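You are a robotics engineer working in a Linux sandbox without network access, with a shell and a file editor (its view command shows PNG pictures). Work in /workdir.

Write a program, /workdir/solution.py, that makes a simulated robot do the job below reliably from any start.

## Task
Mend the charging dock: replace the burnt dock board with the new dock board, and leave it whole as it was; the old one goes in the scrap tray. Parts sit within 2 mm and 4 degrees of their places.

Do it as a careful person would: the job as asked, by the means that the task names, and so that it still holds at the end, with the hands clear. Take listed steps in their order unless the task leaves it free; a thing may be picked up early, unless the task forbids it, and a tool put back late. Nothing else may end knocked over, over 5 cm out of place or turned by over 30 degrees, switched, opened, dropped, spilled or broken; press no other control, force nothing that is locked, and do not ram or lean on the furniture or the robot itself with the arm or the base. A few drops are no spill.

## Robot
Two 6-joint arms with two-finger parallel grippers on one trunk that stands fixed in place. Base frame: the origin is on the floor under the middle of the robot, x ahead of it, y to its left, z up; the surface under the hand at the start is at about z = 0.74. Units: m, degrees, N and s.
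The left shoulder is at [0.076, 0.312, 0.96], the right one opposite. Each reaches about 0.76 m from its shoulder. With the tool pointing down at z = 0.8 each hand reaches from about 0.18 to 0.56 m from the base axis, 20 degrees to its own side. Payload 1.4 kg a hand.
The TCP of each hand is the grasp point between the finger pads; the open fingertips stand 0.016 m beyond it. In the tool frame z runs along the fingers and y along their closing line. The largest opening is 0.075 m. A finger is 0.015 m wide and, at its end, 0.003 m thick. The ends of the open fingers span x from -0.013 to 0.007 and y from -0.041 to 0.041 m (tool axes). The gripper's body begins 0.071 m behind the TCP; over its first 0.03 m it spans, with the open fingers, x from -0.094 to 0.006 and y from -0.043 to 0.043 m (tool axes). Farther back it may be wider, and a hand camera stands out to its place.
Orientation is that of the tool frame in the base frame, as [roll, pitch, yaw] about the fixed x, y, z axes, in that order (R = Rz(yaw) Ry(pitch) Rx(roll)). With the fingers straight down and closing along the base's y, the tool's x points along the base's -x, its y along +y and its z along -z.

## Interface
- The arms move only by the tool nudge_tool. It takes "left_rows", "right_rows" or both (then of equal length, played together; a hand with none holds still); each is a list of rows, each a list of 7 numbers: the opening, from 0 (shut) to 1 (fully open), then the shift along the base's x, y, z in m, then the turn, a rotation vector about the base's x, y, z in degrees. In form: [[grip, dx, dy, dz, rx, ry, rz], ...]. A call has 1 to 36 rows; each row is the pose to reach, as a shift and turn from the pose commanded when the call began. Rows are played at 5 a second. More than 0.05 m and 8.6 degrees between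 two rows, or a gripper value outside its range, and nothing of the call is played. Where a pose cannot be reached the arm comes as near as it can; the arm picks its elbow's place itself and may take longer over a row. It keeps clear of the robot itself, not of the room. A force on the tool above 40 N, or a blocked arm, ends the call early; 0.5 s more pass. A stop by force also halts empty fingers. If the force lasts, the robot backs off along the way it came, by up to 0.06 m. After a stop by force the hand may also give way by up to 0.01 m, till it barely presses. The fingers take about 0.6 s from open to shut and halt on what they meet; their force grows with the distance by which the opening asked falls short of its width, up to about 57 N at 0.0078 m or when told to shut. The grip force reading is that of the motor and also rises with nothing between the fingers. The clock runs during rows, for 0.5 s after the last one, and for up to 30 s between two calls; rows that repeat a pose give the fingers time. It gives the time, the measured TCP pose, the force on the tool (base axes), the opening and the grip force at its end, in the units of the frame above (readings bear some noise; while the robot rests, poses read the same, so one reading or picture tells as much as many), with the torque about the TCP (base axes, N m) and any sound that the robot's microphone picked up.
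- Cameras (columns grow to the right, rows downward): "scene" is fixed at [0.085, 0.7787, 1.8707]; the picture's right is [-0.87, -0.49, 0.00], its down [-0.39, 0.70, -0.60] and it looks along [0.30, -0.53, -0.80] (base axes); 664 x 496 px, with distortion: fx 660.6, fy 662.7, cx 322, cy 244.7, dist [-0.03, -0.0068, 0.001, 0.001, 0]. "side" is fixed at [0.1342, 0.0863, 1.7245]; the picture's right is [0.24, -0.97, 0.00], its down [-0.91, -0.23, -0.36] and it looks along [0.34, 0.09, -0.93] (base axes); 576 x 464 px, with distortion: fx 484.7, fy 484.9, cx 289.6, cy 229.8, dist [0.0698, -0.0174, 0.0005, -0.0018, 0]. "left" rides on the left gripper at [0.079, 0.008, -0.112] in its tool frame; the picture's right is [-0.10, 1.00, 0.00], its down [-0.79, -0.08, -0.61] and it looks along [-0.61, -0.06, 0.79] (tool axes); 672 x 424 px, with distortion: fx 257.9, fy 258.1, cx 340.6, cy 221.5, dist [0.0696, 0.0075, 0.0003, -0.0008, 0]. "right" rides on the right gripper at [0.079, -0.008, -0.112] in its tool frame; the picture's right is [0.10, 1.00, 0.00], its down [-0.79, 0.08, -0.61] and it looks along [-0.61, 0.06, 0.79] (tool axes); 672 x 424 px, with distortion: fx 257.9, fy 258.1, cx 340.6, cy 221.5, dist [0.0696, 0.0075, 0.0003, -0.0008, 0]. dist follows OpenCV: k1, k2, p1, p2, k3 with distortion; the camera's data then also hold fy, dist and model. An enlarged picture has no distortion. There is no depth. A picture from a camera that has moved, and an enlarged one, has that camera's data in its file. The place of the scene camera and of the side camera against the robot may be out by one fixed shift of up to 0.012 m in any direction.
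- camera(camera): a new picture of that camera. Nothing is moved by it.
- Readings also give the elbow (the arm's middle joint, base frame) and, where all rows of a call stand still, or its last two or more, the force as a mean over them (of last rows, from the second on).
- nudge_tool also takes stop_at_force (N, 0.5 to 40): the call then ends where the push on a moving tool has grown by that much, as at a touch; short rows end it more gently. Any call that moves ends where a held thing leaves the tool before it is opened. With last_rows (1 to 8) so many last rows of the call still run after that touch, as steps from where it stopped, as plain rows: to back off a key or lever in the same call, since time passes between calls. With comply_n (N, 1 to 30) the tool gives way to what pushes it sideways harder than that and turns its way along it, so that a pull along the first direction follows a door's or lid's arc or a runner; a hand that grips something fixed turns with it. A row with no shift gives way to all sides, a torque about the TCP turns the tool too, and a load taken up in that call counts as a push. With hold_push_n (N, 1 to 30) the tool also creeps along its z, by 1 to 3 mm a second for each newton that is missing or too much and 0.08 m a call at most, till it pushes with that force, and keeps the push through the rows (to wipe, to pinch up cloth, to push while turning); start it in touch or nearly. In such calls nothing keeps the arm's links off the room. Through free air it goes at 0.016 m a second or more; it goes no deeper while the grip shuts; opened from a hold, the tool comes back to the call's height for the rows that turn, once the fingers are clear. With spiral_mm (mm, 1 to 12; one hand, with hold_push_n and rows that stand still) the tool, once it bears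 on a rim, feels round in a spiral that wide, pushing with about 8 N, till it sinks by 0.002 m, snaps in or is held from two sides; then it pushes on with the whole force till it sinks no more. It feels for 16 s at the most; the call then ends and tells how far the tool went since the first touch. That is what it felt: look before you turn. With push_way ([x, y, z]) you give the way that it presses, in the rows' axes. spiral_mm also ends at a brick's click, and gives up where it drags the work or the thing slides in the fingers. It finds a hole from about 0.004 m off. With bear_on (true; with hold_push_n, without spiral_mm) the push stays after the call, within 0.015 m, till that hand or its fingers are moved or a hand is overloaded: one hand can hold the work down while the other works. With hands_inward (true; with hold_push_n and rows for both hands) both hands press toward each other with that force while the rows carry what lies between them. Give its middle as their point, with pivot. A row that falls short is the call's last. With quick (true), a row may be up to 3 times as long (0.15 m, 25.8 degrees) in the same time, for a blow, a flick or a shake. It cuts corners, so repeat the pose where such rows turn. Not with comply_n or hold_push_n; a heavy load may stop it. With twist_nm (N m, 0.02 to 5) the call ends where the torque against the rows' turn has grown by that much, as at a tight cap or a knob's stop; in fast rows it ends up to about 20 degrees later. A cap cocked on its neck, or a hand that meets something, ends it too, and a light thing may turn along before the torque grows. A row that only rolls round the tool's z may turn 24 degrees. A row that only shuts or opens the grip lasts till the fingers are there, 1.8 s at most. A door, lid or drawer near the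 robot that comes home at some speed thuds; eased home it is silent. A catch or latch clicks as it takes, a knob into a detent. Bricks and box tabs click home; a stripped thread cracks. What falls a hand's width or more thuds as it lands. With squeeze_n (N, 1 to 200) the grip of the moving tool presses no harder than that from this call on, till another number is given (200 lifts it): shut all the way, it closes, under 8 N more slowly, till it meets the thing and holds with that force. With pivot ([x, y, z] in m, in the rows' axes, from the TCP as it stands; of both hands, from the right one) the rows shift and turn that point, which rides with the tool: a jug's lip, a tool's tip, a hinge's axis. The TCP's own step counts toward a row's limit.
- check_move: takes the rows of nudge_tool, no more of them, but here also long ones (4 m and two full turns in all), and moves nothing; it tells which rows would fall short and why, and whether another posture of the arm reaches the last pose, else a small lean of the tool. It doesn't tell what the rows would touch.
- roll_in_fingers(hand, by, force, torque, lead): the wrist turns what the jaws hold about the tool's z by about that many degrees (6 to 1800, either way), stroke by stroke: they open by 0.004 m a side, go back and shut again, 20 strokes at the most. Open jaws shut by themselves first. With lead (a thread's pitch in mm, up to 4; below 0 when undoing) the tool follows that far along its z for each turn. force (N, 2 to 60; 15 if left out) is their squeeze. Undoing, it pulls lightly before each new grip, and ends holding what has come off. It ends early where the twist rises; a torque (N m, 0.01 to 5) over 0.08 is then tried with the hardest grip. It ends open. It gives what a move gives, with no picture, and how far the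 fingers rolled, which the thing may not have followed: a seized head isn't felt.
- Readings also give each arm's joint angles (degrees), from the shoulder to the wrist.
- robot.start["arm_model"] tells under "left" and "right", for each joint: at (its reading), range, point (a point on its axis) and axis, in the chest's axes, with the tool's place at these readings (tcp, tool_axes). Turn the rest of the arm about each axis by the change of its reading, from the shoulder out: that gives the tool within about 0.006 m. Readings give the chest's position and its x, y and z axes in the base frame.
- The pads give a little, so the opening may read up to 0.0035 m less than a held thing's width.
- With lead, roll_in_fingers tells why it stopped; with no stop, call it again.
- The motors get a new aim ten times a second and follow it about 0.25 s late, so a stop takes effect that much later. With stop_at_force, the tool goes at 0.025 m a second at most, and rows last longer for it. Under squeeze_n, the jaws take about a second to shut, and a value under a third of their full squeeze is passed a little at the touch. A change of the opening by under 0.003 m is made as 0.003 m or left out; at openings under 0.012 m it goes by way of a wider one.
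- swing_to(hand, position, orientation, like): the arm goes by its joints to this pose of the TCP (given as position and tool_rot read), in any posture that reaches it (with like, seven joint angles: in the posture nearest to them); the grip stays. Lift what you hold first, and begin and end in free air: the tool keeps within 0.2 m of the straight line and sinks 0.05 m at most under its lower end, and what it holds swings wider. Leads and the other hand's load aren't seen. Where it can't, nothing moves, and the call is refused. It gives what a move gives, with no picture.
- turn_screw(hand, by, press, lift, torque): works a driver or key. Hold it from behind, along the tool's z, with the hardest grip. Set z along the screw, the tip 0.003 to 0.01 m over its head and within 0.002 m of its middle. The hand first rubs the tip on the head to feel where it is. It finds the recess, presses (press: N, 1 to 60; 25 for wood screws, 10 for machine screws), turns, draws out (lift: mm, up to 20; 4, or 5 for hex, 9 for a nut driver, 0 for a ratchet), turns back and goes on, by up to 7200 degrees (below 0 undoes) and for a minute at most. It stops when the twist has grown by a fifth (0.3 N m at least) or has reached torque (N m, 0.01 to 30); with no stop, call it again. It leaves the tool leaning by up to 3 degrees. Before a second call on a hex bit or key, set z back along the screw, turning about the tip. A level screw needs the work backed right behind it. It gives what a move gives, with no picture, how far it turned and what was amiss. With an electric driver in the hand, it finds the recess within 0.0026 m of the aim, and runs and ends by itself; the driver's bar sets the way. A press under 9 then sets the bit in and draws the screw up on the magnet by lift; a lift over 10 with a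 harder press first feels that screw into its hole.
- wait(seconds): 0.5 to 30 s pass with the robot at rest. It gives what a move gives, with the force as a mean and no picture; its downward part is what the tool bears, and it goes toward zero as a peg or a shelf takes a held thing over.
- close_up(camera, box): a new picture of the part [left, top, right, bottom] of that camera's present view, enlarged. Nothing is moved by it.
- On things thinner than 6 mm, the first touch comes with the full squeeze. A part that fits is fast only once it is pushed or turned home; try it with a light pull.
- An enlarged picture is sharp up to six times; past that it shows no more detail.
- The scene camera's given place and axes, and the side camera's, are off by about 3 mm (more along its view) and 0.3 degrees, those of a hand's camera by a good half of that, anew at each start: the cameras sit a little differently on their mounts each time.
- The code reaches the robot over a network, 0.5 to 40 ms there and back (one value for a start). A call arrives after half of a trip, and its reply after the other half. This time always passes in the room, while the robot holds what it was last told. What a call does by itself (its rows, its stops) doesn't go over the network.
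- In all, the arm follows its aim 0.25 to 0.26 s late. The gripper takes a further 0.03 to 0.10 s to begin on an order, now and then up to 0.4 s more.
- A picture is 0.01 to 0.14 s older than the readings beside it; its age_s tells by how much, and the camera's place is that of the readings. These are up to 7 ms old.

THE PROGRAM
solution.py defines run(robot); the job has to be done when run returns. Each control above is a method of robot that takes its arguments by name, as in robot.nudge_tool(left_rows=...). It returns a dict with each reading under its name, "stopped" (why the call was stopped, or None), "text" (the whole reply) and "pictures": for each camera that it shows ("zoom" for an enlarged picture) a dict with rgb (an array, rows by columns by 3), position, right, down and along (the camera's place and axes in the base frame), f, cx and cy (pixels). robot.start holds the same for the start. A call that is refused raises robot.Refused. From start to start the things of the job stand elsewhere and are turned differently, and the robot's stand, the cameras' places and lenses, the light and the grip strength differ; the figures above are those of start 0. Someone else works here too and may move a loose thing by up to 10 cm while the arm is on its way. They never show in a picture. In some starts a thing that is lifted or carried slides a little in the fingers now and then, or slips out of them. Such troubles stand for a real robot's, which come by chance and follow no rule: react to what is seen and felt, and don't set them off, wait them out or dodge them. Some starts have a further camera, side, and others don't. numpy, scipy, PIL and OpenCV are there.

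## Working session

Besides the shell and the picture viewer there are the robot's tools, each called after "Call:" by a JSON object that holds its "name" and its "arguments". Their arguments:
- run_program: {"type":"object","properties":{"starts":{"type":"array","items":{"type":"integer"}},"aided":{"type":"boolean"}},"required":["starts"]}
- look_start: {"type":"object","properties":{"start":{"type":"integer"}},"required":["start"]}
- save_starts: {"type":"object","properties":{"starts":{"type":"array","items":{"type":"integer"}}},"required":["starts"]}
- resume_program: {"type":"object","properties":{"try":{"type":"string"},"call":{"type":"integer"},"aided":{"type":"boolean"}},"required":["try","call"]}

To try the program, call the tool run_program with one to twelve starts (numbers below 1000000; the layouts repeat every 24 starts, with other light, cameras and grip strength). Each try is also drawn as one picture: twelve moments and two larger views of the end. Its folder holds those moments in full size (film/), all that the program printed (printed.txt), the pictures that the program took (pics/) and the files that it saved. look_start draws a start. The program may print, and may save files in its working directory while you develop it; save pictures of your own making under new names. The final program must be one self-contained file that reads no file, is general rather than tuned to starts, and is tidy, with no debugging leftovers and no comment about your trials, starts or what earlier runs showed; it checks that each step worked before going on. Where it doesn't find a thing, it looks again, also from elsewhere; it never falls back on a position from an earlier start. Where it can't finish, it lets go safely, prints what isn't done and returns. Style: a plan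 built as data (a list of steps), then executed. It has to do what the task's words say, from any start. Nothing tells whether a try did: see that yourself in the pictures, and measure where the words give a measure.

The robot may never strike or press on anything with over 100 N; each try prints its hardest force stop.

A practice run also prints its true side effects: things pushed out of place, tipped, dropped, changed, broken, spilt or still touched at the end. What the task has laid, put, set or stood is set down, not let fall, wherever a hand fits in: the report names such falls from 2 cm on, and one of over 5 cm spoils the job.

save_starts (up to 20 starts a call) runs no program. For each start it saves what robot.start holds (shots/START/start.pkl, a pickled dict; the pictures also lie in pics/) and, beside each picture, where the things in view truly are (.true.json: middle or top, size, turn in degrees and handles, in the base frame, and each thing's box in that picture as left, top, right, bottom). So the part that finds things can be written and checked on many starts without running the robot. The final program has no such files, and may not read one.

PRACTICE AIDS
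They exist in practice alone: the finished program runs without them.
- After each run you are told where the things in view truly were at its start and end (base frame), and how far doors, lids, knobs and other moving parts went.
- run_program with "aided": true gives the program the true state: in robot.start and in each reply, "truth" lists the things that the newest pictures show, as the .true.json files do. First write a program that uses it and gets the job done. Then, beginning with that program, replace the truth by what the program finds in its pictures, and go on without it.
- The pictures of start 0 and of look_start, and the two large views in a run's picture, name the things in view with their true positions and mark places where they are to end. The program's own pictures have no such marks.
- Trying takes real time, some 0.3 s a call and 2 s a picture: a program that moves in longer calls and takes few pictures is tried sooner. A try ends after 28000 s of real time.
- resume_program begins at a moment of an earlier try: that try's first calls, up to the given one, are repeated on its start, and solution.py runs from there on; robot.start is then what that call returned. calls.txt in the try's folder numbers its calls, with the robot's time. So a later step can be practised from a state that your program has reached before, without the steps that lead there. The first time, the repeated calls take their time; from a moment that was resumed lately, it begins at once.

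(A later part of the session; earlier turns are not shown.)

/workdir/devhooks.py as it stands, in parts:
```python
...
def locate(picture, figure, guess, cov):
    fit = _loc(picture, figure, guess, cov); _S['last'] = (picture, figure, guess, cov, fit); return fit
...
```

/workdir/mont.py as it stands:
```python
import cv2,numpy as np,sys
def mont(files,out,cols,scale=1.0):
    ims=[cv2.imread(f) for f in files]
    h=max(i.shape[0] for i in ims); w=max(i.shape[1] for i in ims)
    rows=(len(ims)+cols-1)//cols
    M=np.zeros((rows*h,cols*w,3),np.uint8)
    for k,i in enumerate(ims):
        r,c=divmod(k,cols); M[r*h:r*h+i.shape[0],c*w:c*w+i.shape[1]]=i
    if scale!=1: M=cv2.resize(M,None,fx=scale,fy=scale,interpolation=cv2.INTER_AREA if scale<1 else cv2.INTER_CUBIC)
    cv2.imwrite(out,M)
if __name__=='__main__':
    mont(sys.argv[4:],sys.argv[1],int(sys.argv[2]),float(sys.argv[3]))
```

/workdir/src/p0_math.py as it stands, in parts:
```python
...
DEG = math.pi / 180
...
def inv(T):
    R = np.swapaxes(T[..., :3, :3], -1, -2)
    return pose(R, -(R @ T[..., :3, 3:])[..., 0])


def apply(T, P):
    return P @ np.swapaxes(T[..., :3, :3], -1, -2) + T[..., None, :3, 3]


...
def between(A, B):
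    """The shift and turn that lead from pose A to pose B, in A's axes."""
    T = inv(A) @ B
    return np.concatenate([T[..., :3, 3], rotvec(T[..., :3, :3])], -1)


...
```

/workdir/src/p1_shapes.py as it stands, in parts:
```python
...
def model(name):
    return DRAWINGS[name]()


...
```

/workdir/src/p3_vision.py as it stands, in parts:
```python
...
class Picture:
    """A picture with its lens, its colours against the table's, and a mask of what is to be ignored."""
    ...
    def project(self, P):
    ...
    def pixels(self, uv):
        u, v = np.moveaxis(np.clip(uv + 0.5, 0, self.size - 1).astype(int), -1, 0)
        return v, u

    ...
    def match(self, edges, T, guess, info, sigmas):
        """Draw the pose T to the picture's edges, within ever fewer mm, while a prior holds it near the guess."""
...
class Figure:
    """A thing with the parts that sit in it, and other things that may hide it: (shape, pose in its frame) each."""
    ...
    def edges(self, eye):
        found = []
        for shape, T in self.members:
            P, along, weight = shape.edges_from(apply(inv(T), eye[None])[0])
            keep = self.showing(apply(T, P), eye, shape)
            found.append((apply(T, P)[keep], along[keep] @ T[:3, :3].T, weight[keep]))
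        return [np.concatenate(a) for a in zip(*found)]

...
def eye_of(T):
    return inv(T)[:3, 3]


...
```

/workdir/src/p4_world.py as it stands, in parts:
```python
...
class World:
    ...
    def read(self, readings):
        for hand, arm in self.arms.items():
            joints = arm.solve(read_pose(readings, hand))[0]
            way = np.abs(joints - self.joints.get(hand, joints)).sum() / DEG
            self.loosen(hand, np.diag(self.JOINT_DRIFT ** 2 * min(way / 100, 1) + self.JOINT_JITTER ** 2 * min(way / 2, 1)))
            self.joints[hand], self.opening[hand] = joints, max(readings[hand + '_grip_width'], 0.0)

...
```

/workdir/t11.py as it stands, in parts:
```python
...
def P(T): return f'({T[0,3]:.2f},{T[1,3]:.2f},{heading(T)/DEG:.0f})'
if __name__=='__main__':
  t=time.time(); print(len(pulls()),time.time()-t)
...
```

```bash
cd /workdir && sed -n '/STEP pull/,/STEP set the weight/p' runs/018_start11/printed.txt | cut -c1-200 | grep -v "see#" | head -60; python3 mont.py v/a.png 2 1.0 runs/018_start11/f030_base.jpg runs/018_start11/f061_burntboard.jpg runs/018_start11/f060_burntboard.jpg runs/018_start11/f061_tray.jpg
```

```text
STEP pull the cover off
  fingers c27 left (0.075,) -> 75.1 0.1N
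  travel c28 left (436,150,119.8 y-159.0 t179.3) err [-1.2  0.7 -0.4]
  settle c31 left (449,147,100.1 y-159.2 t err [ 1.2 -0.9 -0.1] 0.3 F[-0.4, -0.2, 0.0] e[-0.   0.   0.1  0.2  0.  -0.1]
  settle c33 left (449,148,79.7 y-159.3 t err [ 1.   0.4 -0.4] 0.2 F[-0.4, 0.0, -0.3] e[ 0.1 -0.1  0.1  0.2  0.   0.1]
  settle c35 left (448,148,61.3 y-159.4 t err [-0.4  0.6 -0.9] 0.3 F[-2.7, 0.2, 0.0] e[ 0.  -0.3  0.2 -0.3  0.   0. ]
  fingers c37 left (0.0, 200) -> 55.1 52.5N
  fingers c38 right (0.0,) -> 0.0 37.1N
  travel c40 right (370,126,82.8 y-69.1 t135.1) err [-1.3  1.9 -1.9]
  settle c43 right (373,126,69.0 y-69.6 t err [ 0.1 -0.5 -0.7] 0.2 F[-1.8, -1.7, 1.4] e[ 0.  -0.1  0.  -0.   0.   0.1]
  settle c46 right (406,140,57.8 y-69.5 t err [ 0.4  0.7 -0.8] 0.2 F[0.1, 0.0, 0.4] e[ 0.  -0.   0.   0.2  0.2  0. ]
  settle c48 right (421,145,52.7 y-69.4 t err [-0.3 -0.5 -1. ] 0.5 F[-0.8, -2.5, -1.3] e[-0.  -0.1  0.  -0.1 -0.   0.3]
  settle c50 right (429,148,51.2 y-69.7 t err [ 0.4 -0.6  0.5] 0.1 F[-1.0, -2.4, -0.6] e[ 0.   0.   0.1 -0.2 -0.1 -0. ]
  settle c53 right (429,149,50.6 y-69.5 t err [ 0.  -0.2 -0. ] 0.2 F[0.0, 1.1, -0.3] e[ 0.   0.   0.  -0.2  0.   0. ]
  bear c56 right 4 F[-0.9, 2.6, 3.9] [430.2 150.9 781.8] w0.0
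TIP [-0.5  1.5 -3.8] [-0.3  1.7 -3.7]
  bear c58 left -3.0 F[-1.2, 1.6, -2.8] [450.7 151.2 801.1] w55.1 right 5.0 F[2.5, 2.5, 3.4] [429.7 152.3 781.4] w0.0
  bear c59 left -4.5 F[-0.8, -0.7, -4.7] [450.8 151.7 801.4] w55.1 right 6.5 F[0.9, 2.9, 5.3] [431.5 150.2 781.2] w0.0
  bear c60 left -6.0 F[0.9, 0.8, -4.6] [450.5 150.8 801.4] w55.1 right 8.0 F[-2.0, -1.5, 9.3] [430.2 151.3 780.2] w0.0
  bear c61 left -7.5 F[-0.4, -0.2, -6.2] [450.6 151.2 801.5] w55.1 right 9.5 F[-1.9, -2.9, 10.2] [431.3 150.  779.6] w0.0
  bear c62 left -9.0 F[-0.1, -0.5, -10.6] [450.7 151.2 801.6] w55.1 right 11.0 F[-2.2, 0.3, 13.3] [431.4 149.8 779.4] w0.0
   !! 63 nudge_tool None ['heard: pop']
  bear c63 left -10.5 F[1.5, 0.1, -6.8] [452.7 151.  806.9] w55.1 right 12.5 F[-1.1, -1.0, 13.1] [431.3 150.4 779.3] w0.0
  bear c64 left 0 F[1.3, -0.2, 0.2] [452.8 151.6 805.8] w55.1 right 0 F[-0.3, 1.9, -0.6] [432.6 151.8 782.4] w0.0
  settle c65 right (430,150,52.1 y-69.5 t err [ 0.4  0.3 -1.5] 0.3 F[1.1, 3.8, -1.0] e[ 0.  -0.5  0.7 -0.4  0.   0. ]
  settle c66 right (421,147,55.9 y-69.4 t err [-0.3  0.5 -0.8] 0.2 F[1.0, 1.0, -0.6] e[-0.  -0.1  0.1 -0.   0.1  0. ]
  settle c67 right (407,141,60.5 y-69.4 t err [ 0.8  0.2 -1.1] 0.2 F[1.3, 3.2, -1.6] e[ 0.1 -0.2  0.1  0.1  0.2  0.2]
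  settle c68 right (374,130,73.2 y-70.0 t err [0.4 1.4 0.5] 0.5 F[0.4, 1.1, -0.8] e[-0.1 -0.3  0.5 -0.  -0.3 -0.3]
  travel c70 right (249,-331,231.8 y-155.1 t179.9) err [-1.2 -0.7  1.8]
  settle c71 left (452,152,75.2 y-159.6 t err [-0.9  0.2 -0.4] 0.3 F[-0.3, 0.7, -0.8] e[ 0.  -0.1  0.1 -0.2  0.   0. ]
  settle c72 left (453,152,87.6 y-159.5 t err [ 0.9 -0.1 -0. ] 0.3 F[-0.3, 0.2, -1.1] e[ 0.  -0.5  0.8 -0.6  0.   0. ]
  settle c74 left (452,152,104.2 y-159.7 t err [-0.7  0.5  0.7] 0.2 F[-0.2, 0.0, 0.1] e[ 0.   0.  -0.  -0.2  0.   0.1]
STEP set the cover aside
  leg cover left tilt 0 w56 goal 1895 (280,230,0.0 y-90.0 t0.0) t118
  travel c78 left (290,232,75.5 y-180.0 t179.7) err [-1.6  1.8  0.1]
  settle c80 left (292,230,55.8 y179.8 t err [ 0.2  0.1 -0.6] 0.2 F[0.5, 0.3, 0.4] e[ 0.  -0.2  0.1  0.1  0.   0.1]
  lower c81 cover [ 0.5 -0.2 -0.9  0.1 -0.1 -0.2] F[0.0, -0.2, 3.7]
  bear c82 left 0 F[0.6, -0.1, 0.0] [290.6 229.2 789.7] w55.1
  fingers c83 left (0.075,) -> 75.1 0.0N
  settle c84 left (290,228,87.8 y179.7 t err [-0.5 -0.8  0.2] 0.1 F[-0.6, 0.3, -0.4] e[ 0.   0.2 -0.1  0.1  0.   0. ]
STEP set the weight aside
```

View /workdir/v/a.png

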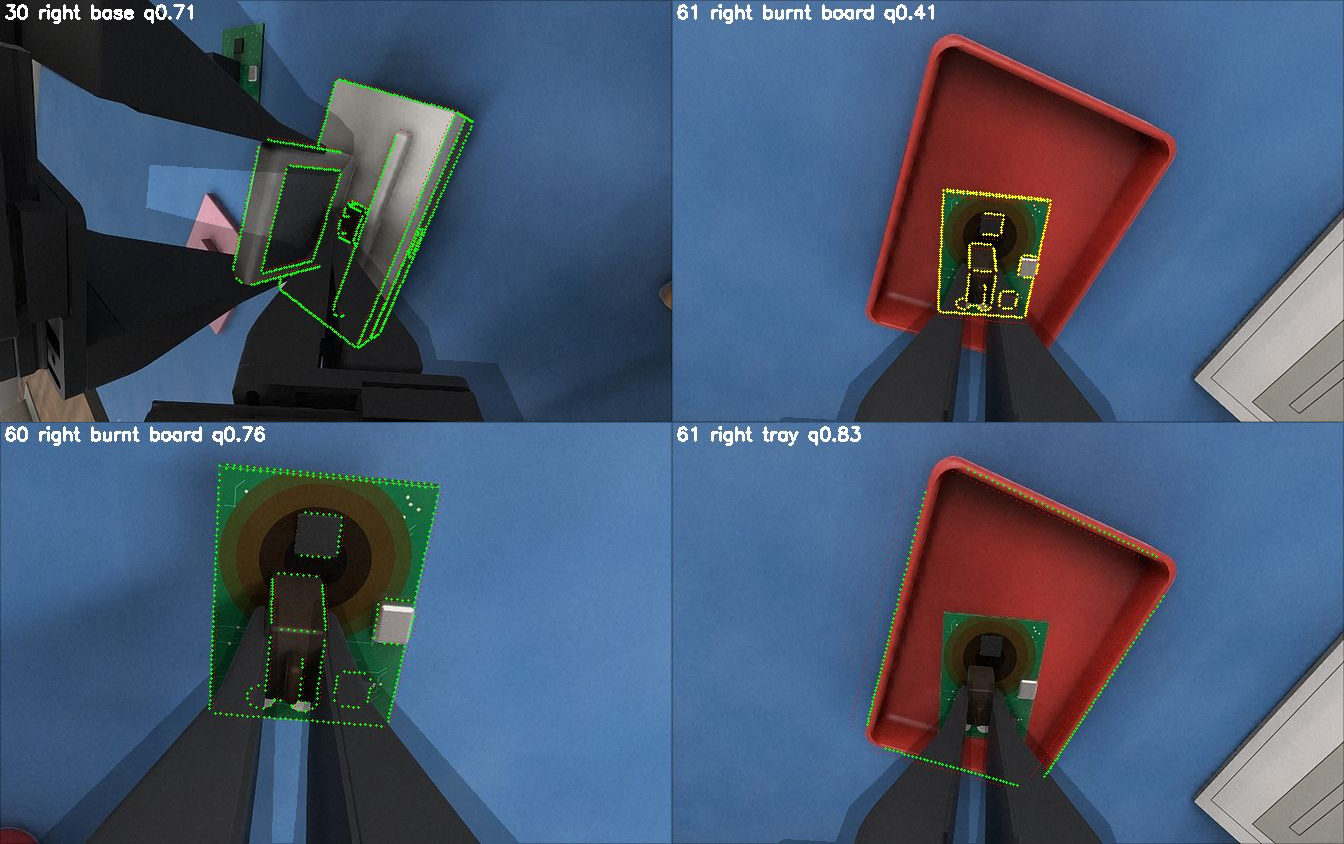

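```bash
cd /workdir && cat > refit.py <<'EOF'
import pickle,glob,sys
for f in sorted(glob.glob('/workdir/src/p[0-5]*.py')): exec(open(f).read())
np.set_printoptions(precision=2,suppress=True,linewidth=200)
U=np.array([1e3]*3+[1/DEG]*3)
def load(run): return pickle.load(open(glob.glob(f'/workdir/runs/{run}*/fits.pkl')[0],'rb'))
def unpack(e):
    rgb=cv2.imdecode(e['png'],1); p=Picture(dict(rgb=rgb,f=e['f'][0],fy=e['f'][1],cx=e['centre'][0],cy=e['centre'][1]),e['table'])
    p.mask=np.unpackbits(e['mask'])[:p.mask.size].reshape(p.mask.shape)
    return rgb,p,Figure([(model(n),T) for n,T in e['members']],[(model(n),T) for n,T in e['screens']])
def draw(rgb,p,fig,Ts,out,k=3):
    im=cv2.resize(rgb[:,:,::-1],None,fx=k,fy=k,interpolation=cv2.INTER_CUBIC); allp=[]
    im=(255*(im/255.)**.7).astype(np.uint8)
    for T,c in zip(Ts,((0,0,255),(0,255,0),(255,255,0))):
        uv=p.project(apply(T,fig.edges(eye_of(T))[0])); allp.append(uv)
        for q in uv[p.mask[p.pixels(uv)]==0]: cv2.circle(im,tuple(int(v) for v in (q+.5)*k),1,c,-1)
    uv=np.vstack(allp)*k; a=np.maximum(uv.min(0)-40,0).astype(int); b=(uv.max(0)+40).astype(int)
    cv2.imwrite(out,im[a[1]:b[1],a[0]:b[0]])
if __name__=='__main__':
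    e=[e for e in load(sys.argv[1]) if e['pic']==int(sys.argv[2]) and e['name'].startswith(sys.argv[3])][0]
    rgb,p,fig=unpack(e); fit=locate(p,fig,e['guess'],e['cov']); print(fit[3:],between(e['guess'],fit.pose)*U, 'px/mm',p.f[0]/e['guess'][2,3]/1000)
    f2=p.match(fig.edges(eye_of(e['guess'])),e['guess'],e['guess'],np.linalg.inv(e['cov']),(.5,.35,.3,.3)); print(f2[3:],between(e['guess'],f2.pose)*U)
    draw(rgb,p,fig,[e['guess'],fit.pose],'/workdir/v/a.png',int(sys.argv[4]) if len(sys.argv)>4 else 3)
EOF
python3 refit.py 018 61 burnt 6
```

```text
(np.float64(0.40138479269066607), np.float64(0.6704083036781083), 0.5300563539934283) [-1.18 -0.3  -2.08 -1.2   0.87 -0.36] px/mm 2.413508051491204
(np.float64(0.2484683646856938), np.float64(0.641478898574702), 0.0) [ 0.17  0.28 -0.13  0.74 -0.03  0.31]
```

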